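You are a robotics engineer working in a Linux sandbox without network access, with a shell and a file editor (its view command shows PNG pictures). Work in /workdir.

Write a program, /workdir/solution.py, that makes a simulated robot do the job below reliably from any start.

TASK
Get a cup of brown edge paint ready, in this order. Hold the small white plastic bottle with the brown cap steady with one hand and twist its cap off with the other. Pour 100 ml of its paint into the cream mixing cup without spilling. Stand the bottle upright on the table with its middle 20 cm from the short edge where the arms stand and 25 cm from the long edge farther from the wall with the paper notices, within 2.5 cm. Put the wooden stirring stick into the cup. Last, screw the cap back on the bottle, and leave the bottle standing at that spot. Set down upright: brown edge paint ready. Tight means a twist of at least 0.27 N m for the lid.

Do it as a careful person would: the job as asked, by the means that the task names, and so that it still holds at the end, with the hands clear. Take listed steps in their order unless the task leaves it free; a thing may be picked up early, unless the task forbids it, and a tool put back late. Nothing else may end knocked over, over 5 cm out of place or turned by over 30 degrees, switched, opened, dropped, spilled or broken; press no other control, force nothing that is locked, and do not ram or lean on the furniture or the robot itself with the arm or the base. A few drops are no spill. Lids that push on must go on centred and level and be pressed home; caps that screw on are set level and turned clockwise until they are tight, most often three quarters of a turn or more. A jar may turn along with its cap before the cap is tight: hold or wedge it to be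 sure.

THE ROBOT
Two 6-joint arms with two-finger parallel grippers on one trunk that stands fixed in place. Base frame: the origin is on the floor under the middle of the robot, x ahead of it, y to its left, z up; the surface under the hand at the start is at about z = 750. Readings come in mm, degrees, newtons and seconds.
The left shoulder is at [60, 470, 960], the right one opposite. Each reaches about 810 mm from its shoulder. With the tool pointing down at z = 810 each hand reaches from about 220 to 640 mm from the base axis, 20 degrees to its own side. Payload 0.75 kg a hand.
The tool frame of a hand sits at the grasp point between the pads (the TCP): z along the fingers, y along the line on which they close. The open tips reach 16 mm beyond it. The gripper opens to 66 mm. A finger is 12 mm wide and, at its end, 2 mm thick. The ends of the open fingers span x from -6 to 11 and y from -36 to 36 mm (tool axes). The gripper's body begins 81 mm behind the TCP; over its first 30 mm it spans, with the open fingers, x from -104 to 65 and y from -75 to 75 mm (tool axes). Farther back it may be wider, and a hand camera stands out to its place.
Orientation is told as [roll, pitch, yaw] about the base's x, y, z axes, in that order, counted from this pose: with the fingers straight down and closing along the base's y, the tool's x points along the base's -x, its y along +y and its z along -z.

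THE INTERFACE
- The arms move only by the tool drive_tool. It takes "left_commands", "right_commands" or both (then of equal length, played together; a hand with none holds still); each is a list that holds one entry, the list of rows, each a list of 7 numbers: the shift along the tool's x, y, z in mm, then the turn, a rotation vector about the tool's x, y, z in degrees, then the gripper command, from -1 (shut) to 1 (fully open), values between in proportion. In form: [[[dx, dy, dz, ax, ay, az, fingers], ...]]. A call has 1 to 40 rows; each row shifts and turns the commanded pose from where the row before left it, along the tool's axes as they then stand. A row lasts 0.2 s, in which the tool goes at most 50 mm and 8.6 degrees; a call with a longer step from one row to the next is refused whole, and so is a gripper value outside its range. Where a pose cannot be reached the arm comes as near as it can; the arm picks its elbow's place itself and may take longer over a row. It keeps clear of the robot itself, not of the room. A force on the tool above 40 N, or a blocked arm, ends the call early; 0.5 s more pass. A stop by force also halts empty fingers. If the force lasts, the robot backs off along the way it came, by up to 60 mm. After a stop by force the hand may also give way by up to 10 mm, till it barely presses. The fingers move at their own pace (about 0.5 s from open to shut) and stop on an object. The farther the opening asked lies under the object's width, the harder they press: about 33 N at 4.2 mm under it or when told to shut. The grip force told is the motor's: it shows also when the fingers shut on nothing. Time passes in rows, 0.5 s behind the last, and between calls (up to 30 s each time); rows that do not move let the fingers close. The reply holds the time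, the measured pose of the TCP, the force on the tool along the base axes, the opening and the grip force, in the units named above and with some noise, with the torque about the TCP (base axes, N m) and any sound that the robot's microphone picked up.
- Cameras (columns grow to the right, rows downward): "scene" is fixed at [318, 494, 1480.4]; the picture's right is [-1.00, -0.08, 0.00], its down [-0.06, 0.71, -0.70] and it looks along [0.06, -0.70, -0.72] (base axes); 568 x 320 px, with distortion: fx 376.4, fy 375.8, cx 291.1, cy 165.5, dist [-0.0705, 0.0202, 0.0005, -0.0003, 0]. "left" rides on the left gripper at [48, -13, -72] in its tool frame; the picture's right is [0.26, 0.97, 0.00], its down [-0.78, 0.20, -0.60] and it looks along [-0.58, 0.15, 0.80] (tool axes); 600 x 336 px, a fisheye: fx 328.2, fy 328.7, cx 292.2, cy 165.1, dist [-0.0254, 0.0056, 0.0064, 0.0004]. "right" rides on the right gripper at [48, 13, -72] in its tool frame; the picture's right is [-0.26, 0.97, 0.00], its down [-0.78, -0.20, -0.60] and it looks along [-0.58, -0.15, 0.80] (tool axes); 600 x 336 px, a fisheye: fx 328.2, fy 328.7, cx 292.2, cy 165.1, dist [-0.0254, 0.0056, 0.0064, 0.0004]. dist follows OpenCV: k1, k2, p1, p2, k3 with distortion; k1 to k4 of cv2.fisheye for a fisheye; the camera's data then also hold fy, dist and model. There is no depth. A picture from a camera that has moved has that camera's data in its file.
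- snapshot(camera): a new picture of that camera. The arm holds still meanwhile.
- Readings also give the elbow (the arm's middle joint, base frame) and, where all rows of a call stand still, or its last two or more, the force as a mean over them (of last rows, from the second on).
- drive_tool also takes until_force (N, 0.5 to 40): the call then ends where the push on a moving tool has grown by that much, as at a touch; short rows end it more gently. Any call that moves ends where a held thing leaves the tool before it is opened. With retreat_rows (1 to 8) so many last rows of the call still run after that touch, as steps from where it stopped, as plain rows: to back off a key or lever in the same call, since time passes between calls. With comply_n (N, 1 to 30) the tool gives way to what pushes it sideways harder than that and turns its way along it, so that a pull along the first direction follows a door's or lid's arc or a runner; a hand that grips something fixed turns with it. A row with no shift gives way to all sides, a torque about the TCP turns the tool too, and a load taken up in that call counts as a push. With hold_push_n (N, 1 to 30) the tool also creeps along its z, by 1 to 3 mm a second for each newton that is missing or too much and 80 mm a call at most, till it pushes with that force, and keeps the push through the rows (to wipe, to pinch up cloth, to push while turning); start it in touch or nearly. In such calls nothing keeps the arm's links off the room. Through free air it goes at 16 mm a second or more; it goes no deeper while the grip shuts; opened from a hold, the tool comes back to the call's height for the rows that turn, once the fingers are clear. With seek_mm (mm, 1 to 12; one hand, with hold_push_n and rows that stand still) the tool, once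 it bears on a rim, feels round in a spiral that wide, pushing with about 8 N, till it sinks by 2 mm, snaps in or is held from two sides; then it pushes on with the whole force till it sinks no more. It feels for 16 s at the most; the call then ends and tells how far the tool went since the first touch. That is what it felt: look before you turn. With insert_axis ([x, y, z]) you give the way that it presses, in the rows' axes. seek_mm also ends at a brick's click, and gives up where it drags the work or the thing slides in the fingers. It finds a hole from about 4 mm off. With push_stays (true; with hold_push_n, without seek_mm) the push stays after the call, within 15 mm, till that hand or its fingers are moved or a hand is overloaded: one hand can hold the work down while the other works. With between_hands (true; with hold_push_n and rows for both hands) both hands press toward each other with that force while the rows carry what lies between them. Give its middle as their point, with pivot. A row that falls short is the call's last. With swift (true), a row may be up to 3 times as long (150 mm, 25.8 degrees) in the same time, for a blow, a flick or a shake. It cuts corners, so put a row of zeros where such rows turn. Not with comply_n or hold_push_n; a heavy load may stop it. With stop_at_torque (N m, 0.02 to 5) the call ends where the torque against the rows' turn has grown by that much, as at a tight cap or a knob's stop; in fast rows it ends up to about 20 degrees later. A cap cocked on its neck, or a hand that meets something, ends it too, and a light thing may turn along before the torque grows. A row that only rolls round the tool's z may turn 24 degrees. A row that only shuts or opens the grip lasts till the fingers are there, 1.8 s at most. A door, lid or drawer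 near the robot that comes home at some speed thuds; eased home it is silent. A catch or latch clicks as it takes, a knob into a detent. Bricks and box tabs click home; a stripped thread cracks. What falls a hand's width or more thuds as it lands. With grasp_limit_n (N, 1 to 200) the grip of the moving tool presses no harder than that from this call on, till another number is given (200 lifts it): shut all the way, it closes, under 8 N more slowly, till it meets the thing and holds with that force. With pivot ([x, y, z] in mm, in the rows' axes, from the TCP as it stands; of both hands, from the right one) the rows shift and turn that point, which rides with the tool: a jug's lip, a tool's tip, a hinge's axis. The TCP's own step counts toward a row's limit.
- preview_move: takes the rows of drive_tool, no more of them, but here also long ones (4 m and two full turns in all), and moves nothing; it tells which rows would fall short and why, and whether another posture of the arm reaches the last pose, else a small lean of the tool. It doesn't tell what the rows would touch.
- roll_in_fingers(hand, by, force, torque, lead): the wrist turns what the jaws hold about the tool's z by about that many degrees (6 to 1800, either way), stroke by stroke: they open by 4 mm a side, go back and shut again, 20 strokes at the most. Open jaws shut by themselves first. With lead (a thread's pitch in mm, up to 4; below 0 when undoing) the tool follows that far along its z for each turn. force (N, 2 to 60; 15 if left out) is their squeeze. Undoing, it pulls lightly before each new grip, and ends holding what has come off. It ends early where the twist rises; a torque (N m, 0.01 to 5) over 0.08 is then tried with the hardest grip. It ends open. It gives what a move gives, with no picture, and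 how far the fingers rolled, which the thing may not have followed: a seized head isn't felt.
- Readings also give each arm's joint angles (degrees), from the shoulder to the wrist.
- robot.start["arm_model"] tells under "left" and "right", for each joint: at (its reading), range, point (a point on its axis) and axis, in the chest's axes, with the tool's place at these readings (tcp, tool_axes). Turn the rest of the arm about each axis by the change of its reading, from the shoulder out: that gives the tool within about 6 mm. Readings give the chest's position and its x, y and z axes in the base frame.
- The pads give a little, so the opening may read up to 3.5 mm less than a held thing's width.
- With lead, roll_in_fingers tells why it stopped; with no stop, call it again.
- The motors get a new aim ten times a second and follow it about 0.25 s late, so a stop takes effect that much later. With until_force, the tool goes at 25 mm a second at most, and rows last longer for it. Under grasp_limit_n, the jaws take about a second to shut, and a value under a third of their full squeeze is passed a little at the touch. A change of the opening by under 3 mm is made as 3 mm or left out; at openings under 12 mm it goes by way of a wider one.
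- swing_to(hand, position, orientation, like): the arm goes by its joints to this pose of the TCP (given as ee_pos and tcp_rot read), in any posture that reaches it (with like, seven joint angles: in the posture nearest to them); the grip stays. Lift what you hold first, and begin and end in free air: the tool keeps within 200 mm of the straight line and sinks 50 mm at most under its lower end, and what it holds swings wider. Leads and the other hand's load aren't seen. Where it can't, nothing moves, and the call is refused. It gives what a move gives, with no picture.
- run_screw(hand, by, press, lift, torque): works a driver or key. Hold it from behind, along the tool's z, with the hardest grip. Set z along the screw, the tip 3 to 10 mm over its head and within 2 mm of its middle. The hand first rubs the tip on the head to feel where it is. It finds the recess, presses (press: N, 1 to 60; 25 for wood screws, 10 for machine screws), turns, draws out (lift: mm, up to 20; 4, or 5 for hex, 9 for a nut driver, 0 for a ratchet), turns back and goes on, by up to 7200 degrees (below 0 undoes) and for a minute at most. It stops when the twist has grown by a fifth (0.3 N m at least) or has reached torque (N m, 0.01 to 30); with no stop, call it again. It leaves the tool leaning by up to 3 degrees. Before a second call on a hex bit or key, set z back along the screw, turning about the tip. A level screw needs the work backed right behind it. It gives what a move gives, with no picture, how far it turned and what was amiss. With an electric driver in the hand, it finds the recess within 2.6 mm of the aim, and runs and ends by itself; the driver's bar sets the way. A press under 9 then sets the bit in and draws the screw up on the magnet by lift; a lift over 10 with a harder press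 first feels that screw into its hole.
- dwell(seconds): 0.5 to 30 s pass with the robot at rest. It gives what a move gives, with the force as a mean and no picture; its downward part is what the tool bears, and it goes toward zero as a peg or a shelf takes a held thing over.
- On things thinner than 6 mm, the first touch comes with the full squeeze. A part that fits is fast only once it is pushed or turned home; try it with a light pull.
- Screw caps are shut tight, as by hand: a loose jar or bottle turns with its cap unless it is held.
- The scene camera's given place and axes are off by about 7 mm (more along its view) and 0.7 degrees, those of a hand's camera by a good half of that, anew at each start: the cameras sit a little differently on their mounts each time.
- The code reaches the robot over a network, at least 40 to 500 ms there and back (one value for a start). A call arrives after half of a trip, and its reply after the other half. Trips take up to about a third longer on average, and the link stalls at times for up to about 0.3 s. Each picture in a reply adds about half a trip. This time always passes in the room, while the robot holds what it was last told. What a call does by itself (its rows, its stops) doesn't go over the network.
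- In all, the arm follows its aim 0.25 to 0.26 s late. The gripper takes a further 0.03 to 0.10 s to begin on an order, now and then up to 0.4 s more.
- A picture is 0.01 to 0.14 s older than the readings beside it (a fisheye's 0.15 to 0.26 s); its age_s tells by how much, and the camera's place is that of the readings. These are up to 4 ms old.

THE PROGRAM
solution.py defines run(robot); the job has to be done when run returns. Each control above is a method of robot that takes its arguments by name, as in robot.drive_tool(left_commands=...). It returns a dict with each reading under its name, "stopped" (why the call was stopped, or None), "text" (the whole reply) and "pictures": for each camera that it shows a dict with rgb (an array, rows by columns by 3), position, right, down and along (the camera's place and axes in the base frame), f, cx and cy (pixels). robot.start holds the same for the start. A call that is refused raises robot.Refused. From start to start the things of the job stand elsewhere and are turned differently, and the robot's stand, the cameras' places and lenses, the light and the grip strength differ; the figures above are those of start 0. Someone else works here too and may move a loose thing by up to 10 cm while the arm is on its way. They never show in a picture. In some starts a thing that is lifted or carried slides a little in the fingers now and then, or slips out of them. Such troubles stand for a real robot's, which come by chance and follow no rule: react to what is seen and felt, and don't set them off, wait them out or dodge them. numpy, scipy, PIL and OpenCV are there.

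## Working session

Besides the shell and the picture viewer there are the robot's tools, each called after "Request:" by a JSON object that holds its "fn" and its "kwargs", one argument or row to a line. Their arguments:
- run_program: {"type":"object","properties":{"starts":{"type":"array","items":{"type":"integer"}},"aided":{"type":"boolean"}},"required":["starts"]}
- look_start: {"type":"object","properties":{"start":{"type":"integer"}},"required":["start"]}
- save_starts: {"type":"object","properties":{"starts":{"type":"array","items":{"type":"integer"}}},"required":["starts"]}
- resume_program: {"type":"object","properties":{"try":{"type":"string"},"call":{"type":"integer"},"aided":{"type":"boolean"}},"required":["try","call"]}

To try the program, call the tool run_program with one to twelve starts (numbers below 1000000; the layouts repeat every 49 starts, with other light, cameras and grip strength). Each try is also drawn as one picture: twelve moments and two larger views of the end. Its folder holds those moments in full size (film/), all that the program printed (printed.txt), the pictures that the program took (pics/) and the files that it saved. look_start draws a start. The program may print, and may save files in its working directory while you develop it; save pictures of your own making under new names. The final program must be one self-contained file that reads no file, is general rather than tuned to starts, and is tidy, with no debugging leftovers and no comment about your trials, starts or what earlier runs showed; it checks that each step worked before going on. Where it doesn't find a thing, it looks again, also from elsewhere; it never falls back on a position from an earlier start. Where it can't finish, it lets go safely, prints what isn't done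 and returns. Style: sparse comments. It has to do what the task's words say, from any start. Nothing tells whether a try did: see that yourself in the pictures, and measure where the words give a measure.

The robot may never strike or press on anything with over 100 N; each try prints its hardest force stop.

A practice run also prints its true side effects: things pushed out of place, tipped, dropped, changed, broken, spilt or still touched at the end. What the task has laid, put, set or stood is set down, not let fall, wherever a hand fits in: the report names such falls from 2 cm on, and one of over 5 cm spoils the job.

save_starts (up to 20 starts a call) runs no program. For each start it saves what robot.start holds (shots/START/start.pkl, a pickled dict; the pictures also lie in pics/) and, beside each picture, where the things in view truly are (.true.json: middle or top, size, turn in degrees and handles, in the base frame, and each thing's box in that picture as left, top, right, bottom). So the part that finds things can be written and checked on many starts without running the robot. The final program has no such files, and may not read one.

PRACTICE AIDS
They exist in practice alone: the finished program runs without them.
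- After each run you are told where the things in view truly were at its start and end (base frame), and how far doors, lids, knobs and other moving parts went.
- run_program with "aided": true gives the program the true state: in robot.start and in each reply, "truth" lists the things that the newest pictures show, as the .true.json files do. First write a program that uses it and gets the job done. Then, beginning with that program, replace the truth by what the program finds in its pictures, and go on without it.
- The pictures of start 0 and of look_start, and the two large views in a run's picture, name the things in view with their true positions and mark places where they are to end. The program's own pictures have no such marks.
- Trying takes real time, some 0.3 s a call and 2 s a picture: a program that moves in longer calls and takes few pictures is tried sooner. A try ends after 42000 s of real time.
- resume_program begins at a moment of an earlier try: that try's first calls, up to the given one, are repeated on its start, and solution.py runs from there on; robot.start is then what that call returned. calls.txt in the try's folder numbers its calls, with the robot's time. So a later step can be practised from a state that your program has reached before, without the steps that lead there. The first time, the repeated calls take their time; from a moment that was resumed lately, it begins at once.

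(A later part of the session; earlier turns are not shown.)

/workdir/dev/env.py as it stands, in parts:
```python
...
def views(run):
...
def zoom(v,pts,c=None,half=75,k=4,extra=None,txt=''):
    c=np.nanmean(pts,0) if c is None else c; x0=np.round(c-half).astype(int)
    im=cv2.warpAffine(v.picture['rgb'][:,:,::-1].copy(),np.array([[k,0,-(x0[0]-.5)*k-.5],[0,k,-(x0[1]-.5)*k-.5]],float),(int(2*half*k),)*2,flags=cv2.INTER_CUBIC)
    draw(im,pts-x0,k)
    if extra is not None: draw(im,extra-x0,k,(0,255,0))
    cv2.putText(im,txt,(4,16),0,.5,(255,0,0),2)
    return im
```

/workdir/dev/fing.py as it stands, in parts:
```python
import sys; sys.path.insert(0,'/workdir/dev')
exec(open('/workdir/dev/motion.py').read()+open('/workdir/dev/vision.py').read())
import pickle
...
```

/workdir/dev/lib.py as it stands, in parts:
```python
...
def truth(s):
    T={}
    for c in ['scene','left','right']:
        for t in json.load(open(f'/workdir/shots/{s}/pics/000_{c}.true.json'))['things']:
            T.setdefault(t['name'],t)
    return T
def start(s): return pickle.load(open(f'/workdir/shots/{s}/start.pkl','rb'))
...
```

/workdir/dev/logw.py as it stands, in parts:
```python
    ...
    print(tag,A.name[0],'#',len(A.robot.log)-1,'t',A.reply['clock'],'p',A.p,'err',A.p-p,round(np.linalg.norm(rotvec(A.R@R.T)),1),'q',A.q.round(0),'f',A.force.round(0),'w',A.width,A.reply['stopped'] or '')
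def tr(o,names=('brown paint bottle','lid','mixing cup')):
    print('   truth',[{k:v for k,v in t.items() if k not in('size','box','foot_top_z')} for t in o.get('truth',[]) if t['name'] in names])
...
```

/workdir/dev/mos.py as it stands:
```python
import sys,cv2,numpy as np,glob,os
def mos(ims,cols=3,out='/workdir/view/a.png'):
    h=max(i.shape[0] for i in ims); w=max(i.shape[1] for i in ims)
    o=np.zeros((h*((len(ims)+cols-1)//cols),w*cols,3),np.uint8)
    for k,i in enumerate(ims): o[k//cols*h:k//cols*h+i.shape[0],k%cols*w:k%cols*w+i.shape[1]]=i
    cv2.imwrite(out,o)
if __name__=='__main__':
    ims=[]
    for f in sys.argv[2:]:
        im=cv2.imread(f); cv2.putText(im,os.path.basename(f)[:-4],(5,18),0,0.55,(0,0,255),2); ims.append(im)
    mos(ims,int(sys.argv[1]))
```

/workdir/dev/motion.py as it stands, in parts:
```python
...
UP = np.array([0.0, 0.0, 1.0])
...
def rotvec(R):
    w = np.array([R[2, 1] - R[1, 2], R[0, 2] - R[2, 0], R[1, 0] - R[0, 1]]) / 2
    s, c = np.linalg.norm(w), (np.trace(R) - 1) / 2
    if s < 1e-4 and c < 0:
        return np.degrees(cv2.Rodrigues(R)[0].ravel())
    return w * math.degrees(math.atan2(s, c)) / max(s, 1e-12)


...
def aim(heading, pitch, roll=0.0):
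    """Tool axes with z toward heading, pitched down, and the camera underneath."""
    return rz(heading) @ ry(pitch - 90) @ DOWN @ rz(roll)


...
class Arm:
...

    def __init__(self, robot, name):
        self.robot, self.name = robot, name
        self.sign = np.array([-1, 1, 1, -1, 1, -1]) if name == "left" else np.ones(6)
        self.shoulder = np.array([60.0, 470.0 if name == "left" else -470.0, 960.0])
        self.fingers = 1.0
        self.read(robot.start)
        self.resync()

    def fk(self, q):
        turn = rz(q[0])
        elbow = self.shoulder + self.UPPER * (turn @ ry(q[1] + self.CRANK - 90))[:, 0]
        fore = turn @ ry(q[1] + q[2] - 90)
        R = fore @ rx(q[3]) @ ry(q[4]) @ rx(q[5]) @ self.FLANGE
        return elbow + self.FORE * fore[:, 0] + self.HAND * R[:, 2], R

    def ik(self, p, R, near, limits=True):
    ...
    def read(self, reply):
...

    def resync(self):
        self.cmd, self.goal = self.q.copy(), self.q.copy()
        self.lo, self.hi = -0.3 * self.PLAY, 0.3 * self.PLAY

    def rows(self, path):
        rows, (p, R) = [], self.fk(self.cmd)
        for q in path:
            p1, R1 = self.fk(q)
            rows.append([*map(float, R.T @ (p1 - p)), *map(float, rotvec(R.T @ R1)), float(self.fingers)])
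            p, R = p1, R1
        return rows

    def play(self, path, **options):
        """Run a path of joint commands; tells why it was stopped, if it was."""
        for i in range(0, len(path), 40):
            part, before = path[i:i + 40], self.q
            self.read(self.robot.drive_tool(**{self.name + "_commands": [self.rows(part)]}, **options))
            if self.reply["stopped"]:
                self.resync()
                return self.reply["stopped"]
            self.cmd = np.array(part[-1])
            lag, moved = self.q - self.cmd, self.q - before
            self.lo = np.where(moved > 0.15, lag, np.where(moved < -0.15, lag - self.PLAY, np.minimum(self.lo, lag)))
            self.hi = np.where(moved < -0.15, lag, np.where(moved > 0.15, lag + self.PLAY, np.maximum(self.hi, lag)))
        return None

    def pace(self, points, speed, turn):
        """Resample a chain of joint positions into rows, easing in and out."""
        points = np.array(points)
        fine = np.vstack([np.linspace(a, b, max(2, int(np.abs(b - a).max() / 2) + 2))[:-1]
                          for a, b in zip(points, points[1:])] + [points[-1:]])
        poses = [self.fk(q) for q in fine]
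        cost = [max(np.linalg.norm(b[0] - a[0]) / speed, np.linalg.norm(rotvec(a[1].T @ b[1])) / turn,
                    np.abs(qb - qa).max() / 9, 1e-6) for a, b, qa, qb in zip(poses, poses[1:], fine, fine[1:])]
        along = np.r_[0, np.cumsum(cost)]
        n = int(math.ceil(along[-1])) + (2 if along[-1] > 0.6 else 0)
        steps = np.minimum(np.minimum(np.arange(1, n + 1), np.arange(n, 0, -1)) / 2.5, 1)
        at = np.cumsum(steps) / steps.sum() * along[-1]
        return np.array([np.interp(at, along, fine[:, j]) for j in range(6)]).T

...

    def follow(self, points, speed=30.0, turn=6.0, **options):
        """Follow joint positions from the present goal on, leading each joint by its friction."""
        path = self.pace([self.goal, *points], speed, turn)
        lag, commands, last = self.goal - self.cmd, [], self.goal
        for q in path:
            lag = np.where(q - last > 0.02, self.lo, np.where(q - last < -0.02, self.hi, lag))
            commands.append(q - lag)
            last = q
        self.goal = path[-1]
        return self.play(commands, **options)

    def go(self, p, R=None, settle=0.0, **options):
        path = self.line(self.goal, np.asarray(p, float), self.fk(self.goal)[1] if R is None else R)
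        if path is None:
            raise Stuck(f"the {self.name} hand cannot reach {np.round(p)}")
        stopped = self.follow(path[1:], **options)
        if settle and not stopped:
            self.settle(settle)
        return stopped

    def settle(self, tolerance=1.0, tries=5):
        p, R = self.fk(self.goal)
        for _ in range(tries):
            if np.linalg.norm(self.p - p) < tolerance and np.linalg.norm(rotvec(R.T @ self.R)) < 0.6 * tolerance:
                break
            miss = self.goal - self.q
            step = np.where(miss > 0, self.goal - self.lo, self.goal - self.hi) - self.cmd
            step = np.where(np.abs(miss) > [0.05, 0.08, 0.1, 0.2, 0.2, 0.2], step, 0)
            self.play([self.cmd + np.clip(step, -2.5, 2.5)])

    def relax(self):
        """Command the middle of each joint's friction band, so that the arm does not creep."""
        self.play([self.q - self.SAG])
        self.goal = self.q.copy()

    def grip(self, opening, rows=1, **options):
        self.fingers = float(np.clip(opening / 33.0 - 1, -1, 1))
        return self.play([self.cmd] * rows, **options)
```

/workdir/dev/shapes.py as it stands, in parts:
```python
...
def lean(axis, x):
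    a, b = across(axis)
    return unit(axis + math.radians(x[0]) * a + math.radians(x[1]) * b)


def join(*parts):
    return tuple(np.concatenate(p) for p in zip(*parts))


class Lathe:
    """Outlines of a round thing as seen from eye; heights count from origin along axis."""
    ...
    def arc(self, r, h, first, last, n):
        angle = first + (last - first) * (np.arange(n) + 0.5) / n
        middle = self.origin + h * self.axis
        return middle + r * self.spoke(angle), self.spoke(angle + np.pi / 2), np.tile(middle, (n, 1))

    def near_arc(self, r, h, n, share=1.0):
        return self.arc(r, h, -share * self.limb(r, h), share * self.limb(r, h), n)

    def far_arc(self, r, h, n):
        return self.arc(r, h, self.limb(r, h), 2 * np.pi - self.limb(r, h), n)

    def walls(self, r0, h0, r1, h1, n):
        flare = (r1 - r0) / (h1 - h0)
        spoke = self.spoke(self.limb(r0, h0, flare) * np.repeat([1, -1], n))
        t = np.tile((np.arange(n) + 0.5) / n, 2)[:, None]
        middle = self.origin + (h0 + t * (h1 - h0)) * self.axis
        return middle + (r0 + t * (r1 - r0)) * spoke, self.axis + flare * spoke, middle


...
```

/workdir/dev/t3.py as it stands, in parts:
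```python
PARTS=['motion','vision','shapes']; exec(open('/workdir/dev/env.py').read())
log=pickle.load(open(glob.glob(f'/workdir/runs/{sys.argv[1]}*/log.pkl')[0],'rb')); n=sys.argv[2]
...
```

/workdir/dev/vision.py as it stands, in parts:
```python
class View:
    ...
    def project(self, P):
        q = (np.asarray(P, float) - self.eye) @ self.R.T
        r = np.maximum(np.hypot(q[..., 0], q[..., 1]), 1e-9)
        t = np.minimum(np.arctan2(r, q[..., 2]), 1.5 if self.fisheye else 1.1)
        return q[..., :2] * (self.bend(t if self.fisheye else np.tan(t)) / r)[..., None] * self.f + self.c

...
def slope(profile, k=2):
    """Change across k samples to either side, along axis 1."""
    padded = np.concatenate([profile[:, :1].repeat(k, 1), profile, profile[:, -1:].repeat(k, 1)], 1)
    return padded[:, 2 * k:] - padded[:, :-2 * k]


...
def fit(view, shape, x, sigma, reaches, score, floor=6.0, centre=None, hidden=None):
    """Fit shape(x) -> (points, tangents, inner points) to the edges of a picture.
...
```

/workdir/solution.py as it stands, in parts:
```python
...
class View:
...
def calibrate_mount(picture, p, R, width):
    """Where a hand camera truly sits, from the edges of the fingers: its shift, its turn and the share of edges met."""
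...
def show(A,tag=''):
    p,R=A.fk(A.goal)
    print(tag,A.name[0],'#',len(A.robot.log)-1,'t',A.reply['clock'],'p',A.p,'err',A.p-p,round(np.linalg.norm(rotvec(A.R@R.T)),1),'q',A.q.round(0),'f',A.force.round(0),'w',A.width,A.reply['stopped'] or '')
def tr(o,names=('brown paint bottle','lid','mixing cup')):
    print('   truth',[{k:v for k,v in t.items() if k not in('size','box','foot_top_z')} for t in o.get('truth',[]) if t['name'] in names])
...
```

View /workdir/view/a.png

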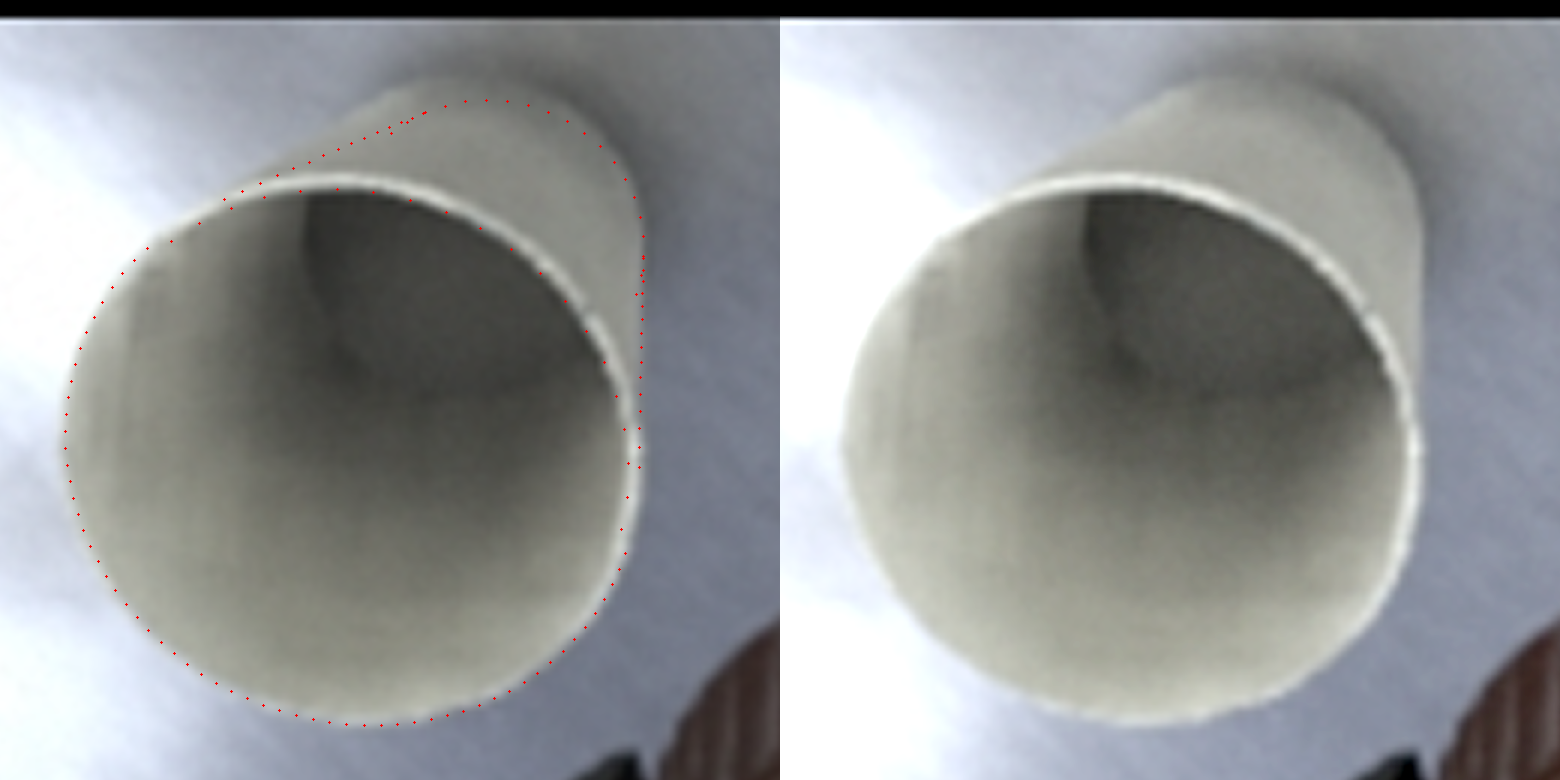

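```bash
cd /workdir && cat > /tmp/a.py <<'E'
PARTS=['motion','vision','shapes']; exec(open('/workdir/dev/env.py').read())
A={v.i:v for v in views('011')}
def edge(p):
    l=np.log(p+10); m=l.mean(-1,keepdims=True)
    return 100*np.sqrt((slope(m)**2).sum(-1)+9*(slope(l-m)**2).sum(-1))
ims=[]
for i in (49,):
    v=A[i]
    def shape(x):
        L=Lathe(x[:3],lean(UP,x[3:5]),v.eye)
        return join(L.far_arc(x[5],0,60),L.walls(x[6],-90,x[5],0,15),L.near_arc(x[6],-90,20),L.near_arc(x[5]-1.5,0,20),L.arc(x[7],-x[8],1.3,2*np.pi-1.3,20))
    x,met,seen=fit(v,shape,[487,-2,842,0,0,35,30,28,87],[20,20,20,3,3,2,4,3,3],(5,4,3,2,2),edge,floor=3); print(x,met.mean())
    ims.append(zoom(v,fit.debug[4],half=65,k=6))
# paint
x0=None
for i,v in A.items():
    if v.cam!='right' or i<127: continue
    def shape(x):
        L=Lathe(x[:3],lean(UP,x[3:5]),v.eye)
        return join(L.far_arc(x_[5],0,60),L.walls(x_[6],-90,x_[5],0,15),L.near_arc(x_[6],-90,20),L.near_arc(x_[5]-1.5,0,20))
    if x0 is None: x_=x.copy(); x0=x[:5]+[5,3,0,0,0]; h=4
    x0,met,seen=fit(v,shape,x0,[5,5,5,.2,.2],(5,3,2,2),edge,floor=3,centre=[*x0[:3],*x_[3:5]])
    L=Lathe(x0[:3],lean(UP,x0[3:5]),v.eye)
    y,m2,_=fit(v,lambda y:L.arc(x_[6]-1.5+(x_[5]-x_[6])*y[0]/90+y[1],y[0]-90,1.3,2*np.pi-1.3,30),[h,0],[10,2],(5,3,2,2),lambda p:100*slope(np.log(p.mean(-1)+10)),floor=5)
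    h=y[0]; print(i,v.truth['brown paint bottle']['tilt'],v.last['clock'],x0,round(met.mean(),2),y,round(m2.mean(),2))
    if i==228: ims.append(zoom(v,np.r_[v.project(shape(x0)[0]),fit.debug[4]],half=65,k=6))
mos(ims,2)
E
python3 /tmp/a.py
```

```text
[487.19  -0.24 838.35   0.72   2.57  35.58  28.25  26.39  87.88] 0.88
127 82 137.8 [491.87   2.54 838.45   0.71   2.56] 0.82 [ 2.09 -0.5 ] 0.57
130 82 140.5 [491.92   2.82 837.91   0.75   2.55] 0.79 [ 1.89 -0.67] 0.67
132 82 141.9 [491.95   3.02 837.62   0.75   2.54] 0.75 [ 2.65 -0.61] 0.63
134 82 144.7 [491.94   3.04 837.56   0.75   2.57] 0.72 [ 1.58 -0.5 ] 0.5
136 82 147.5 [491.95   3.09 837.47   0.75   2.55] 0.72 [-1.04  0.16] 0.5
138 82 150.2 [491.96   3.19 837.28   0.74   2.53] 0.7 [-0.32 -0.57] 0.63
141 83 152.2 [491.91   2.96 837.66   0.74   2.55] 0.72 [-2.14  0.33] 0.8
143 83 154.9 [491.8    2.62 838.28   0.74   2.54] 0.74 [ 3.21 -0.23] 0.7
145 84 157.7 [491.71   2.73 838.22   0.73   2.52] 0.78 [ 4.77 -0.56] 0.7
147 84 160.4 [491.88   2.9  837.83   0.76   2.53] 0.78 [ 6.95 -0.6 ] 0.73
150 86 162.4 [492.04   2.54 838.36   0.75   2.53] 0.8 [ 9.02 -0.61] 0.63
152 86 165.1 [492.19   2.8  837.88   0.74   2.57] 0.73 [12.98  0.07] 0.7
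154 86 167.9 [492.25   2.98 837.67   0.77   2.55] 0.75 [14.17  0.07] 0.67
156 86 170.6 [492.21   2.99 837.6    0.73   2.56] 0.72 [17.36 -0.41] 0.83
159 88 172.6 [492.2    3.03 837.46   0.74   2.56] 0.75 [18.58 -0.34] 0.73
161 88 175.3 [492.33   3.49 836.67   0.74   2.56] 0.81 [21.07 -0.03] 0.83
163 88 178.1 [492.38   3.4  836.69   0.74   2.56] 0.85 [22.54 -0.12] 0.83
165 88 180.8 [492.32   3.4  836.77   0.75   2.56] 0.81 [24.26 -0.43] 0.87
168 90 182.8 [492.29   3.04 837.37   0.73   2.54] 0.78 [26.6  -0.62] 0.87
170 90 185.6 [492.29   3.15 837.2    0.79   2.5 ] 0.8 [28.38 -0.49] 0.83
172 90 188.3 [492.44   3.13 837.25   0.79   2.51] 0.78 [29.78 -0.68] 0.83
174 90 191.1 [492.41   3.15 837.13   0.76   2.52] 0.76 [30.74 -0.67] 0.9
177 91 193.0 [492.4    3.05 837.2    0.76   2.53] 0.76 [31.48 -0.58] 0.93
179 91 195.8 [492.34   3.07 837.25   0.76   2.54] 0.77 [31.26 -0.07] 0.83
181 91 198.5 [492.42   3.12 837.09   0.73   2.5 ] 0.78 [34.18 -0.84] 0.9
183 91 201.3 [492.36   2.86 837.51   0.74   2.53] 0.76 [34.11 -0.3 ] 0.93
186 94 203.2 [491.87   2.91 837.65   0.73   2.56] 0.78 [36.27 -0.72] 0.8
188 94 206.0 [491.9    3.03 837.38   0.74   2.55] 0.77 [39.29 -0.44] 0.87
190 94 208.7 [491.9    2.94 837.61   0.74   2.55] 0.82 [40.43 -0.73] 0.87
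192 94 211.5 [491.93   3.04 837.44   0.74   2.53] 0.81 [39.98 -0.33] 0.9
195 96 213.4 [491.96   3.08 837.46   0.76   2.53] 0.81 [42.04 -0.68] 0.9
197 96 216.2 [491.92   3.03 837.49   0.75   2.53] 0.78 [42.64 -0.37] 0.83
199 96 219.0 [492.05   3.29 836.95   0.73   2.55] 0.78 [43.75 -0.41] 0.97
201 96 221.7 [492.08   3.48 836.69   0.76   2.54] 0.76 [43.7  -0.33] 0.93
204 98 223.6 [491.99   3.22 837.2    0.76   2.56] 0.8 [44.79 -0.09] 0.97
206 98 226.4 [492.03   3.24 837.16   0.77   2.52] 0.85 [47.   -0.27] 1.0
208 98 229.2 [491.98   3.11 837.44   0.77   2.51] 0.8 [47.64 -0.3 ] 1.0
210 98 231.9 [491.99   3.06 837.41   0.78   2.53] 0.82 [48.61 -0.58] 0.97
213 101 234.3 [491.93   2.99 837.64   0.75   2.53] 0.8 [47.61  0.29] 0.97
215 101 237.0 [491.88   3.05 837.61   0.78   2.55] 0.78 [49.17  0.45] 0.87
217 101 239.8 [491.8    2.94 837.77   0.76   2.55] 0.8 [51.5  -0.72] 0.77
219 101 242.6 [491.88   3.12 837.45   0.78   2.55] 0.78 [50.71 -0.14] 0.8
222 107 245.3 [491.82   2.92 837.79   0.76   2.56] 0.76 [51.19  0.34] 0.67
224 107 248.1 [491.83   2.81 838.01   0.77   2.58] 0.78 [51.19  0.62] 0.67
226 107 250.8 [491.79   2.98 837.77   0.78   2.56] 0.8 [51.27  0.64] 0.63
228 107 253.6 [491.85   2.93 837.83   0.77   2.56] 0.78 [53.09 -0.04] 0.73
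231 69 256.7 [491.88   2.95 837.83   0.76   2.54] 0.84 [52.55  0.17] 1.0
```

View /workdir/view/a.png

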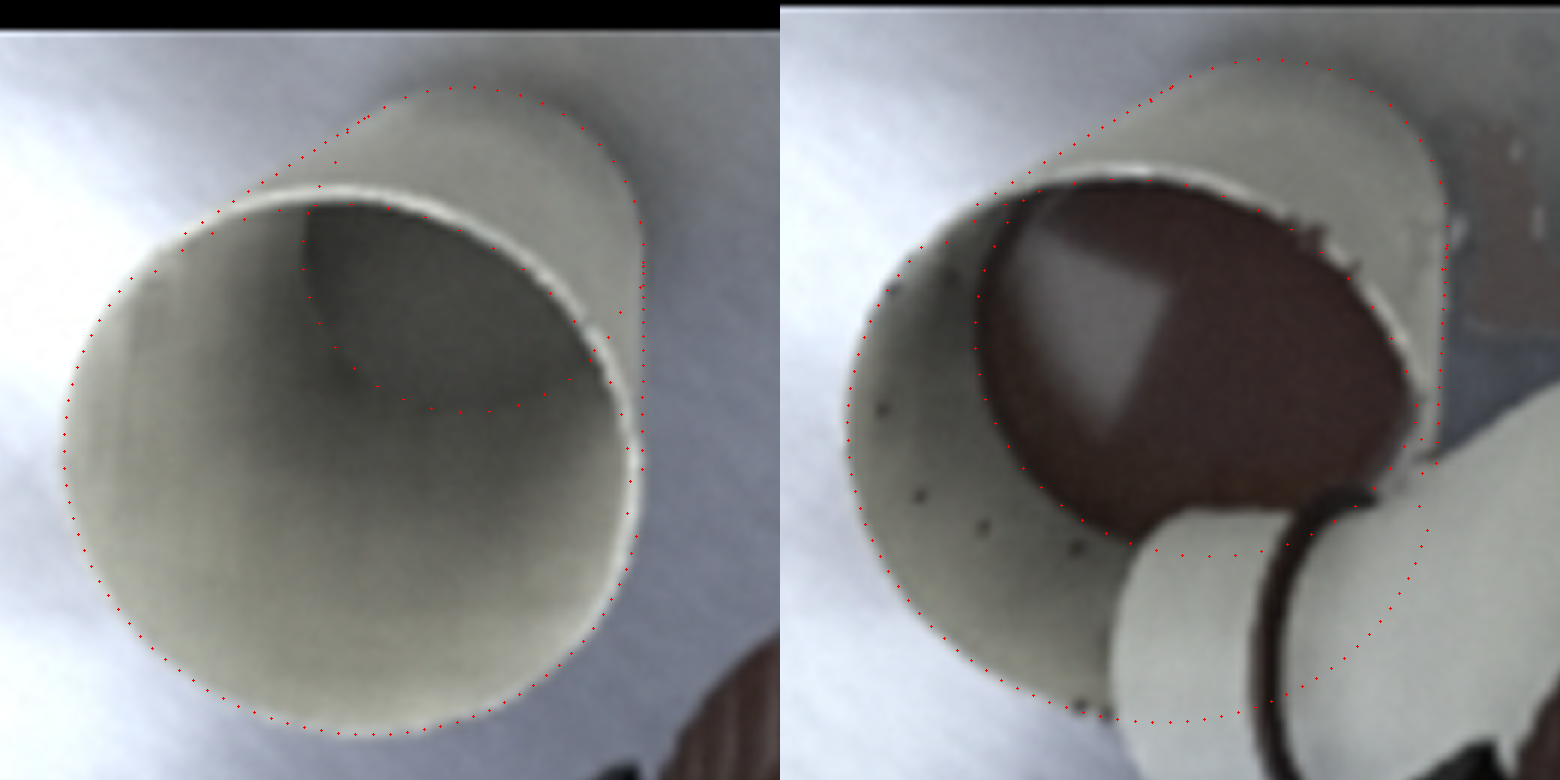

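```bash
cd /workdir && cat dev/t3.py; python3 dev/t3.py 011 left 1 232 | cut -c1-200 | head -90
```

```text
PARTS=['motion','vision','shapes']; exec(open('/workdir/dev/env.py').read())
log=pickle.load(open(glob.glob(f'/workdir/runs/{sys.argv[1]}*/log.pkl')[0],'rb')); n=sys.argv[2]
class R_: start=log[0][2]
A=Arm(R_,n); cp,cR=A.p.copy(),A.R.copy()
for i,(name,k,o) in enumerate(log):
    if name!='drive_tool': continue
    for r in k.get(n+'_commands',[[]])[0]: cp=cp+cR@r[:3]; cR=cR@rot(r[3:6])
    A.read(o); qc=A.ik(cp,cR,A.q,False)
    if int(sys.argv[3])<=i<=int(sys.argv[4]): print(i,o['clock'],'*' if n+'_commands' in k else ' ',A.p,'cmd',cp.round(1),'e',A.q-qc,A.force.round(0))
1 2.6   [ 282.1   69.1 1045.9] cmd [ 282.2   68.9 1045.6] e [-0.02  0.03 -0.1   0.05  0.16 -0.01] [-2.  4. -2.]
2 7.6 * [344.1 -65.6 987.3] cmd [343.6 -66.  978.7] e [ 0.08 -0.88 -0.17 -0.31  0.57  0.54] [1. 3. 6.]
3 9.6 * [343.4 -69.2 856.9] cmd [343.6 -69.9 854.2] e [ 0.04 -0.63  0.29 -0.04  0.62  0.17] [-6. 12.  9.]
4 10.4 * [346.  -65.9 855.5] cmd [347.4 -64.2 869.1] e [-0.09  1.64 -0.73  0.35  0.32 -0.4 ] [  6. -12.  -9.]
5 11.2 * [344.6 -65.  852.9] cmd [342.8 -66.1 868.8] e [ 0.25  1.88 -0.61  0.24  0.   -0.2 ] [  6. -13. -13.]
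6 12.0 * [344.1 -65.9 855.3] cmd [345.  -70.9 878. ] e [0.15 1.86 0.36 0.09 0.2  0.17] [ -1.   3. -10.]
7 12.8 * [344.5 -66.4 857.8] cmd [347.1 -70.5 880.9] e [-0.14  1.81  0.33 -0.46  0.47  0.14] [-1.  1. -8.]
8 13.7 * [344.5 -67.  858.5] cmd [347.1 -70.5 880.9] e [-0.22  1.81  0.2  -0.73  0.46  0.31] [-2.  2. -8.]
9 16.7 * [ 396.1 -142.   843.3] cmd [ 398.6 -141.5  838.6] e [-0.23 -0.65  0.52 -0.09 -0.17 -0.19] [-11.  19.   7.]
10 17.5 * [ 397.9 -141.   838.3] cmd [ 399.3 -140.4  833.3] e [-0.15 -0.67  0.33 -0.28  0.2   0.24] [-9. 18.  8.]
11 18.3 * [ 396.4 -141.2  836.4] cmd [ 394.  -137.9  825.4] e [-0.03 -0.55 -0.72 -0.72  0.2   0.86] [ 3. -4.  4.]
12 19.1 * [ 396.5 -139.3  833.3] cmd [ 398.6 -139.9  848.8] e [-0.11  1.38 -0.4  -0.09  0.47  0.12] [  8. -18.  -9.]
13 19.9 * [ 397.5 -141.2  837.4] cmd [ 398.1 -145.9  860.2] e [ 0.25  1.42  0.28  0.33  1.05 -0.02] [-2.  5. -4.]
14 20.7 * [ 397.7 -141.   837.2] cmd [ 398.1 -142.   844.6] e [-0.    0.58 -0.1  -0.23  0.3   0.12] [-2.  5. -1.]
15 22.3 * [ 397.4 -141.2  837. ] cmd [ 398.1 -142.   844.6] e [-0.05  0.58 -0.14 -0.38  0.42  0.28] [-1.  3. -0.]
17 27.0   [ 397.3 -141.4  837. ] cmd [ 398.1 -142.   844.6] e [-0.07  0.6  -0.18 -0.43  0.44  0.33] [-0.  3. -0.]
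18 27.9   [ 397.3 -141.4  837. ] cmd [ 398.1 -142.   844.6] e [-0.07  0.6  -0.18 -0.43  0.44  0.33] [-2.  2. -0.]
19 28.8   [ 397.3 -141.4  837. ] cmd [ 398.1 -142.   844.6] e [-0.07  0.6  -0.18 -0.43  0.44  0.33] [-2.  3. -1.]
20 29.6   [ 397.3 -141.5  837. ] cmd [ 398.1 -142.   844.6] e [-0.07  0.62 -0.21 -0.45  0.45  0.34] [-1.  2.  0.]
21 30.4   [ 397.3 -141.5  837. ] cmd [ 398.1 -142.   844.6] e [-0.07  0.62 -0.21 -0.45  0.45  0.34] [ 0.  1. -1.]
22 31.2   [ 397.3 -141.5  837. ] cmd [ 398.1 -142.   844.6] e [-0.07  0.62 -0.21 -0.45  0.45  0.34] [-1.  3.  0.]
24 33.0   [ 397.3 -141.5  837. ] cmd [ 398.1 -142.   844.6] e [-0.07  0.62 -0.21 -0.45  0.45  0.34] [-1.  2.  1.]
25 33.8   [ 397.3 -141.5  837. ] cmd [ 398.1 -142.   844.6] e [-0.07  0.62 -0.21 -0.45  0.45  0.34] [-2.  2.  0.]
26 34.6   [ 397.3 -141.5  837. ] cmd [ 398.1 -142.   844.6] e [-0.07  0.62 -0.21 -0.45  0.45  0.34] [-1.  1. -1.]
27 35.4   [ 397.3 -141.5  837. ] cmd [ 398.1 -142.   844.6] e [-0.07  0.62 -0.21 -0.45  0.45  0.34] [-1.  1. -0.]
28 36.2   [ 397.3 -141.5  837. ] cmd [ 398.1 -142.   844.6] e [-0.07  0.62 -0.21 -0.45  0.45  0.34] [-1.  1.  0.]
29 37.0   [ 397.3 -141.5  837. ] cmd [ 398.1 -142.   844.6] e [-0.07  0.62 -0.21 -0.45  0.45  0.34] [-0.  1. -0.]
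31 39.2   [ 397.3 -141.6  836.9] cmd [ 398.1 -142.   844.6] e [-0.08  0.65 -0.25 -0.46  0.46  0.35] [0. 1. 1.]
32 40.0   [ 397.3 -141.6  836.9] cmd [ 398.1 -142.   844.6] e [-0.08  0.65 -0.25 -0.46  0.46  0.35] [ 0.  1. -1.]
33 40.9   [ 397.3 -141.6  836.9] cmd [ 398.1 -142.   844.6] e [-0.08  0.65 -0.25 -0.46  0.46  0.35] [ 0.  1. -0.]
34 41.7   [ 397.3 -141.6  836.9] cmd [ 398.1 -142.   844.6] e [-0.08  0.65 -0.25 -0.46  0.46  0.35] [-1.  2.  1.]
35 42.5   [ 397.3 -141.6  836.9] cmd [ 398.1 -142.   844.6] e [-0.08  0.65 -0.25 -0.46  0.46  0.35] [-1.  2. -0.]
37 44.2   [ 397.5 -141.5  837. ] cmd [ 398.1 -142.   844.6] e [-0.05  0.63 -0.24 -0.41  0.47  0.3 ] [-0.  1.  0.]
38 52.8   [ 398.5 -140.7  837.1] cmd [ 398.1 -142.   844.6] e [ 0.    0.6  -0.19 -0.72  0.41  0.81] [1. 0. 0.]
39 54.2   [ 398.5 -140.8  837.1] cmd [ 398.1 -142.   844.6] e [-0.    0.61 -0.22 -0.74  0.42  0.82] [ 2.  0. -1.]
42 56.3   [ 398.5 -140.7  837.1] cmd [ 398.1 -142.   844.6] e [ 0.02  0.59 -0.18 -0.64  0.42  0.42] [ 0.  0. -0.]
45 58.5   [ 398.3 -140.8  837.1] cmd [ 398.1 -142.   844.6] e [-0.01  0.59 -0.18 -0.69  0.42  0.48] [ 0. -0.  0.]
48 61.6   [ 398.  -141.   837.1] cmd [ 398.1 -142.   844.6] e [-0.05  0.6  -0.2  -0.78  0.42  0.57] [-0.  0.  0.]
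50 63.8 * [ 395.7 -139.   871.3] cmd [ 397.2 -140.7  900.7] e [-0.1   2.54 -0.35 -0.63  0.27  0.69] [ 11. -22. -14.]
52 67.8 * [428.8 -48.6 859.6] cmd [430.4 -48.1 884.2] e [-0.14  2.46 -0.81  0.04  0.79  0.2 ] [ 10. -16. -13.]
53 68.6 * [430.  -45.3 859.7] cmd [431.9 -44.5 881.2] e [-0.06  2.19 -0.71  0.59  0.59 -0.38] [ 10. -15. -12.]
54 69.4 * [429.6 -44.6 859. ] cmd [429.7 -41.5 855.1] e [-0.09 -0.2  -0.52  0.39  0.51 -0.24] [ 3. -6.  2.]
55 70.2 * [429.9 -45.2 859. ] cmd [432.4 -45.2 856.8] e [-0.11 -0.59  0.47  0.35  0.37 -0.27] [-11.  14.   5.]
56 71.2 * [430.4 -45.8 857.9] cmd [432.2 -45.  854.8] e [-0.21 -0.65  0.23 -0.15  0.72  0.41] [-7.  9.  8.]
57 72.0 * [428.6 -45.6 856.1] cmd [428.3 -41.5 847.8] e [-0.34 -0.61 -0.56 -0.65  0.64  0.67] [ 3. -5.  4.]
61 75.3 * [425.4 -50.7 854.5] cmd [425.3 -51.  852.7] e [-0.06 -0.38  0.12 -0.4   0.48  0.84] [-8. 14.  6.]
66 80.8 * [425.5 -51.4 853.7] cmd [424.9 -51.9 853.8] e [ 0.15 -0.18 -0.01  0.4   0.63 -0.1 ] [-6. 10.  3.]
71 85.7 * [425.  -52.3 853.2] cmd [424.  -52.4 852. ] e [ 0.06 -0.22 -0.1  -0.12  0.59  0.47] [-8. 11.  4.]
76 90.8 * [422.2 -54.6 852.2] cmd [422.2 -54.  852.5] e [-0.   -0.04 -0.18  0.12  0.59  0.1 ] [-3.  4.  1.]
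81 95.8 * [423.3 -54.2 851.7] cmd [424.9 -56.8 876.8] e [ 0.07  2.2  -0.23  0.24  0.61 -0.  ] [  0.  -1. -11.]
86 100.4 * [423.9 -55.1 858.1] cmd [424.5 -58.6 885.5] e [ 0.12  2.38 -0.17 -0.08  0.56  0.32] [  1.  -2. -13.]
91 105.1 * [423.9 -56.4 862. ] cmd [424.  -59.6 888.8] e [ 0.09  2.41 -0.25 -0.39  0.42  0.86] [  3.  -4. -14.]
96 109.6 * [423.3 -57.5 863.4] cmd [423.9 -60.  890. ] e [ 0.11  2.45 -0.3   0.14  0.34 -0.11] [  6.  -8. -13.]
101 114.3 * [423.  -58.  865.8] cmd [423.9 -60.4 891.6] e [ 0.03  2.32 -0.24 -0.11  0.41  0.47] [  5.  -5. -13.]
106 119.0 * [423.2 -58.  867.5] cmd [423.9 -60.6 891.8] e [ 0.07  2.18 -0.14 -0.05  0.25  0.45] [  5.  -7. -11.]
111 123.7 * [422.4 -58.8 868.9] cmd [423.9 -60.7 891. ] e [-0.    2.01 -0.1   0.09  0.06  0.18] [  4.  -8. -10.]
116 128.4 * [422.6 -58.2 867.9] cmd [424.  -60.6 889.9] e [-0.    1.88 -0.02 -0.14  0.32  0.36] [ 1. -2. -8.]
121 133.1 * [423.4 -58.4 869.2] cmd [424.3 -61.  892.2] e [ 0.01  1.93 -0.1  -0.3   0.58  0.39] [  2.  -2. -11.]
126 137.8 * [422.4 -59.8 872.3] cmd [424.7 -61.2 894.5] e [-0.03  1.9  -0.06  0.37  0.39  0.11] [  1.  -5. -10.]
131 141.9 * [423.3 -59.4 873.9] cmd [423.3 -59.1 868.7] e [ 0.08 -0.63  0.1   0.48  0.34 -0.16] [-0.  0.  4.]
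140 152.2 * [423.8 -58.2 869.7] cmd [425.  -61.3 891.7] e [ 0.04  1.84  0.13 -0.13  0.1   0.58] [ 1.  2. -9.]
149 162.4 * [425.4 -61.1 889.9] cmd [426.6 -62.9 916.2] e [-0.05  2.24 -0.07 -0.33  0.45  0.5 ] [  6.  -9. -13.]
158 172.6 * [424.5 -62.3 893.9] cmd [425.6 -62.4 901.4] e [-0.02  0.59 -0.03  0.29  0.32  0.04] [-3.  3. -3.]
167 182.8 * [426.  -60.4 887.5] cmd [426.2 -59.5 882.8] e [ 0.02 -0.46 -0.05  0.44  0.23 -0.3 ] [-3.  4.  3.]
176 193.0 * [428.4 -58.9 885.9] cmd [430.  -58.9 896.8] e [-0.14  0.89 -0.1  -0.11  0.44  0.24] [-1.  4. -4.]
185 203.2 * [428.5 -60.1 890.8] cmd [429.5 -61.1 914. ] e [-0.12  2.11 -0.2  -0.56  0.23  0.27] [  6.  -9. -11.]
194 213.4 * [428.5 -60.6 893.4] cmd [429.7 -60.4 907.1] e [ 0.01  1.24 -0.23  0.61  0.41 -0.5 ] [ 3. -7. -6.]
203 223.6 * [430.8 -58.8 895. ] cmd [430.6 -59.2 899.8] e [ 0.08  0.38 -0.1   0.27  0.38 -0.25] [-3.  5. -0.]
212 234.3 * [429.5 -59.9 893.6] cmd [430.5 -58.7 893.9] e [-0.12  0.   -0.14  0.08  0.36  0.03] [-4.  6.  3.]
221 245.3 * [433.1 -57.9 891.2] cmd [434.9 -56.6 899.2] e [-0.17  0.77 -0.26  0.2   0.33 -0.23] [-4.  5. -3.]
230 256.7 * [421.2 -52.8 854.5] cmd [418.2 -49.8 846.1] e [ 0.14 -0.47 -0.75  0.3   0.52 -0.75] [ 3. -5.  6.]
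```

```bash
cd /workdir && python3 - <<'E'
s=open('dev/motion.py').read()
a=s.index("    def resync(self):"); b=s.index("    def pace(self")
s=s[:a]+'''    def resync(self):
        self.cmd, self.goal = self.q.copy(), self.q.copy()

    def rows(self, path):
        rows, last = [], self.cmd
        for q in path:
            (p, R), (p1, R1) = self.fk(last), self.fk(q)
            n = int(max(np.linalg.norm(p1 - p) / 46, np.linalg.norm(rotvec(R.T @ R1)) / 8.3)) + 1
            for between in np.linspace(last, q, n + 1)[1:]:
                p1, R1 = self.fk(between)
                rows.append([*map(float, R.T @ (p1 - p)), *map(float, rotvec(R.T @ R1)), float(self.fingers)])
                p, R = p1, R1
            last = q
        return rows

    def play(self, path, **options):
        """Run a path of joint commands; tells why it was stopped, if it was."""
        rows = self.rows(path)
        for i in range(0, len(rows), 40):
            self.read(self.robot.drive_tool(**{self.name + "_commands": [rows[i:i + 40]]}, **options))
            if self.reply["stopped"]:
                self.resync()
                return self.reply["stopped"]
        self.cmd = np.array(path[-1])
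        return None

'''+s[b:]
a=s.index("    def follow(self"); b=s.index("    def go(self")
s=s[:a]+'''    def drive(self, path, free=True, **options):
        """Lead each joint by the lag that its friction causes, and in free air learn that lag."""
        at, command, way, commands = self.q, self.cmd, np.zeros(6), []
        turned = at
        for q in path:
            step = np.sign(q - at) * (np.abs(q - at) > self.FINE)
            turned = np.where(step * way < 0, at, turned)
            way, at = np.where(step != 0, step, way), np.where(step != 0, q, at)
            command = np.where(step > 0, q - self.lag[0], np.where(step < 0, q - self.lag[1], command))
            commands.append(command)
        self.goal = np.array(path[-1])
        stopped = self.play(commands, **options)
        if free and not stopped:
            short = at - self.q
            stuck = (self.q - turned) * way < 0.05
            change = np.where(stuck, way * np.maximum(np.abs(short), 0.08 * (self.LAG[1] - self.LAG[0])), 0.7 * short)
            self.lag = np.clip(self.lag - change * [way > 0, way < 0], self.LAG - self.SPREAD, self.LAG + self.SPREAD)
        return stopped

    def follow(self, points, speed=30.0, turn=6.0, **options):
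        return self.drive(self.pace([self.goal, *points], speed, turn), **options)

'''+s[b:]
a=s.index("    def settle(self"); b=s.index("    def grip(self")
s=s[:a]+'''    def settle(self, tolerance=1.0, tries=5):
        p, R = self.fk(self.goal)
        for _ in range(tries):
            if np.linalg.norm(self.p - p) < tolerance and np.linalg.norm(rotvec(R.T @ self.R)) < 0.6 * tolerance:
                break
            self.drive([self.goal])

    def relax(self):
        """Command the middle of each joint's friction band, so that the arm does not creep."""
        self.play([self.q - self.lag.mean(0)])
        self.goal = self.q.copy()

'''+s[b:]
a=s.index("    PLAY = "); b=s.index("    def __init__(self, robot, name)")
s=s[:a]+'''    LAG = np.array([[-0.15, -0.55, -0.65, -0.25, 0.05, -0.25], [0.15, 1.6, 0.35, 0.25, 0.5, 0.25]])
    SPREAD = np.array([0.25, 1.1, 0.5, 0.3, 0.5, 0.3])
    FINE = np.array([0.05, 0.07, 0.1, 0.2, 0.2, 0.2])

'''+s[b:]
s=s.replace("        self.fingers = 1.0\n","        self.fingers, self.lag = 1.0, self.LAG.copy()\n")
open('dev/motion.py','w').write(s)
E
cat > dev/x5.py <<'E'
def colour(p): return np.linalg.norm(slope(p),axis=-1)/1.7
def capfit(v,c0):
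    def shape(x):
        L=Lathe(x[:3],UP,v.eye)
        return join(L.far_arc(16.3,8,40),L.walls(16.8,-8,16.8,6,5),L.near_arc(16.8,-8-x[3],20))
    x,met,seen=fit(v,shape,[*c0,1],[20,20,20,3],(14,8,5,3,2,2),colour); print('cap',x,met.mean()); return x[:3]
def body(robot):
    L,R=Arm(robot,'left'),Arm(robot,'right')
    cal={A.name:calibrate_mount(robot.start['pictures'][A.name],A.p,A.R,A.width)[:2] for A in(L,R)}; cal['scene']=((0,0,0),(0,0,0))
    def snap(*cs,t=True):
        for c in cs: o=robot.snapshot(camera=c)
        if t: tr(o,('brown paint bottle','lid'))
        return View(o['pictures'][c],*cal[c])
    B=np.array([400-5,-135-3.5,828.]); C=np.array([480,-2,840.])
    R.follow([np.array([10,0,90,0,90,0.])])
    G=aim(-55,12); pre=B-90*G[:,2]
    q1=L.ik(pre+[0,0,130],G,np.array([0,0,0,0,-30,0.]))
    qa=q1.copy(); qa[3]=0; qa[5]=0; qa[4]=-25; qb=L.goal.copy(); qb[3]=0
    L.follow([qb,qa,q1])
    L.go(pre,G,settle=1); show(L); snap('left')
    L.go(B+3*G[:,2],G,settle=1,speed=10); show(L); L.relax(); print(L.lag)
    L.grip(0); show(L); snap('left')
    c=np.array([t['centre'] for t in L.reply['truth'] if t['name']=='lid'][0])
    q=R.ik(c+[0,0,110],aim(45,90),R.goal); q[5]=160; R.follow([q],turn=8); R.settle(); show(R); c=capfit(snap('right'),c)
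    H=R.fk(R.goal)[1]
    R.go(c-H@[1.5,0,40],settle=1); show(R); c=capfit(snap('right'),c)
    R.go(c-H@[1.5,0,7],settle=.7,speed=8); show(R); R.relax(); print(R.lag); c=capfit(snap('right'),c); print((c-R.p)@R.R)
    R.grip(0); show(R); p0=R.p.copy(); snap('right')
    q=R.goal.copy(); q[5]-=330; R.follow([q],turn=8,free=False); show(R); snap('left','right')
    R.go(p0+[0,0,25],speed=6,free=False); show(R); snap('left','right')
    R.go(p0+[0,0,60],speed=10,settle=1); show(R); snap('left','right')
    for z in (40,26,20):
        R.go(p0+[0,0,z],speed=6,settle=1); show(R); snap('left','right')
    for z in (15,10,5,0,-5):
        R.go(p0+[0,0,z],speed=3,free=False); show(R); snap('left','right')
    for i in range(17):
        q=R.goal.copy(); q[5]=min(q[5]+20,170); st=R.follow([q],free=False,stop_at_torque=0.35); show(R); print(R.reply['right_torque'],[l for l in R.reply['text'].split('\n') if not l.startswith(('left','right','chest','clock'))]); tr(R.reply,('brown paint bottle','lid'))
        if st: break
    snap('left','right')
E
cat dev/{motion,vision,shapes,logw,x5}.py > solution.py
```

```text
(no output)
```

Request:
{"fn": "run_program", "kwargs": {
  "starts": [0],
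  "aided": true
}}

```text
start 0: the program ran to its end; ended at 105 s after 87 calls; force stops 0; side effects: brown bottle is still touched; brown bottle/cap is still touched; picture: runs/012_start0/film.png
truly, at the start (base frame, mm): brown paint bottle middle [400.0, -135.0, 824.0], turned -90.0 degrees; mixing cup middle [480.0, -2.0, 795.0], turned -35.0 degrees; steel table top [830.0, -220.0, 750.0], turned -90.0 degrees; stirring stick middle [256.0, 54.0, 752.0], turned 70.0 degrees; lid middle [400.0, -135.0, 893.0], turned -90.0 degrees; leather tab middle [382.0, -270.0, 754.0], turned 33.0 degrees; leather tab middle [419.0, -258.0, 758.0], turned 1.0 degrees; leather tab middle [370.0, -275.0, 752.0], turned 75.0 degrees; leather tab middle [339.0, -272.0, 751.0], turned -40.0 degrees; leather tab middle [347.0, -286.0, 753.0], turned -79.0 degrees; leather tab middle [409.0, -277.0, 757.0], turned 5.0 degrees; leather tab middle [378.0, -317.0, 761.0], turned 74.0 degrees; leather tab middle [399.0, -224.0, 751.0], turned -45.0 degrees; leather tab middle [416.0, -268.0, 756.0], turned -33.0 degrees; leather tab middle [408.0, -299.0, 758.0], turned -36.0 degrees; leather tab middle [365.0, -298.0, 751.0], turned -96.0 degrees
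truly, at the end (base frame, mm): brown paint bottle middle [405.0, -131.0, 825.0], turned -90.0 degrees; mixing cup middle [480.0, -2.0, 795.0], turned -35.0 degrees; steel table top [830.0, -220.0, 750.0], turned -90.0 degrees; stirring stick middle [256.0, 54.0, 752.0], turned 70.0 degrees; lid middle [398.0, -126.0, 907.0], turned -98.0 degrees; leather tab middle [399.0, -224.0, 751.0], turned -45.0 degrees; leather tab middle [426.0, -253.0, 753.0], turned 3.0 degrees; leather tab middle [419.0, -258.0, 758.0], turned 1.0 degrees; leather tab middle [416.0, -268.0, 756.0], turned -33.0 degrees; leather tab middle [462.0, -256.0, 752.0], turned 7.0 degrees; leather tab middle [435.0, -264.0, 751.0], turned -13.0 degrees; leather tab middle [461.0, -260.0, 756.0], turned 33.0 degrees; leather tab middle [445.0, -270.0, 758.0], turned -39.0 degrees; leather tab middle [382.0, -270.0, 754.0], turned 33.0 degrees; leather tab middle [408.0, -271.0, 752.0], turned 15.0 degrees; leather tab middle [472.0, -260.0, 758.0], turned -68.0 degrees
truly, parts that move: pink paint box flap turns from 0 (shut) to 115 (open) degrees: -0 at the start, -0 to -0 on the way, -0 at the end
'lid', 'centre': [410.0, -141.0, 906.0], 'yaw': 41.0, 'tilt': 4}]
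 r # 79 t 91.1 p [ 408.1 -136.8  910.5] err [ 6.8 -3.7 16.7] 1.9 q [44. 27. 80. -0. 71. 49.] f [ -6. -12.  19.] w 31.7 
[0.41, -0.27, 0.15] []
   truth [{'name': 'brown paint bottle', 'centre': [403.0, -132.0, 825.0], 'yaw': -90.0, 'tilt': 3}, {'name': 'lid', 'centre': [408.0, -139.0, 906.0], 'yaw': 21.0, 'tilt': 4}]
 r # 80 t 93.3 p [ 406.5 -135.9  910.7] err [ 5.2 -2.8 16.9] 1.8 q [44. 27. 80. -0. 71. 69.] f [-13. -17.  17.] w 31.7 
[0.28, -0.46, 0.15] []
   truth [{'name': 'brown paint bottle', 'centre': [404.0, -131.0, 825.0], 'yaw': -90.0, 'tilt': 3}, {'name': 'lid', 'centre': [406.0, -138.0, 907.0], 'yaw': 1.0, 'tilt': 4}]
 r # 81 t 95.8 p [ 404.7 -133.8  910.7] err [ 3.4 -0.7 16.9] 1.7 q [44. 27. 80. -0. 71. 90.] f [ -8. -12.  20.] w 31.7 
[-0.02, -0.09, 0.11] []
   truth [{'name': 'brown paint bottle', 'centre': [405.0, -130.0, 825.0], 'yaw': -89.0, 'tilt': 4}, {'name': 'lid', 'centre': [404.0, -136.0, 907.0], 'yaw': -19.0, 'tilt': 3}]
 r # 82 t 98.0 p [ 403.  -131.7  910.7] err [ 1.7  1.4 16.9] 1.9 q [ 45.  27.  80.  -0.  71. 109.] f [-3. -3. 22.] w 31.7 
[-0.41, 0.13, 0.17] []
   truth [{'name': 'brown paint bottle', 'centre': [406.0, -130.0, 825.0], 'yaw': -89.0, 'tilt': 4}, {'name': 'lid', 'centre': [402.0, -134.0, 907.0], 'yaw': -38.0, 'tilt': 1}]
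 r # 83 t 100.2 p [ 400.3 -128.6  910.7] err [-1.   4.5 16.9] 2.1 q [ 45.  27.  80.   1.  71. 129.] f [-7. -4. 22.] w 31.7 
[-0.08, 0.01, 0.23] []
   truth [{'name': 'brown paint bottle', 'centre': [406.0, -130.0, 825.0], 'yaw': -90.0, 'tilt': 3}, {'name': 'lid', 'centre': [400.0, -131.0, 907.0], 'yaw': -58.0, 'tilt': 1}]
 r # 84 t 102.4 p [ 398.9 -126.3  910.7] err [-2.4  6.8 16.9] 2.2 q [ 45.  27.  80.   1.  71. 150.] f [-12.  -6.  18.] w 31.7 
[-0.15, -0.14, 0.15] []
   truth [{'name': 'brown paint bottle', 'centre': [406.0, -130.0, 825.0], 'yaw': -90.0, 'tilt': 3}, {'name': 'lid', 'centre': [399.0, -128.0, 907.0], 'yaw': -78.0, 'tilt': 2}]
 r # 85 t 104.2 p [ 398.  -124.3  910.4] err [-3.3  8.8 16.6] 2.4 q [ 45.  27.  80.   1.  71. 170.] f [-3.  4. 22.] w 31.9 
[-0.32, 0.39, 0.04] []
   truth [{'name': 'brown paint bottle', 'centre': [405.0, -131.0, 825.0], 'yaw': -90.0, 'tilt': 2}, {'name': 'lid', 'centre': [398.0, -126.0, 907.0], 'yaw': -98.0, 'tilt': 2}]
   truth [{'name': 'brown paint bottle', 'centre': [405.0, -131.0, 825.0], 'yaw': -90.0, 'tilt': 2}, {'name': 'lid', 'centre': [398.0, -126.0, 907.0], 'yaw': -98.0, 'tilt': 2}]
```

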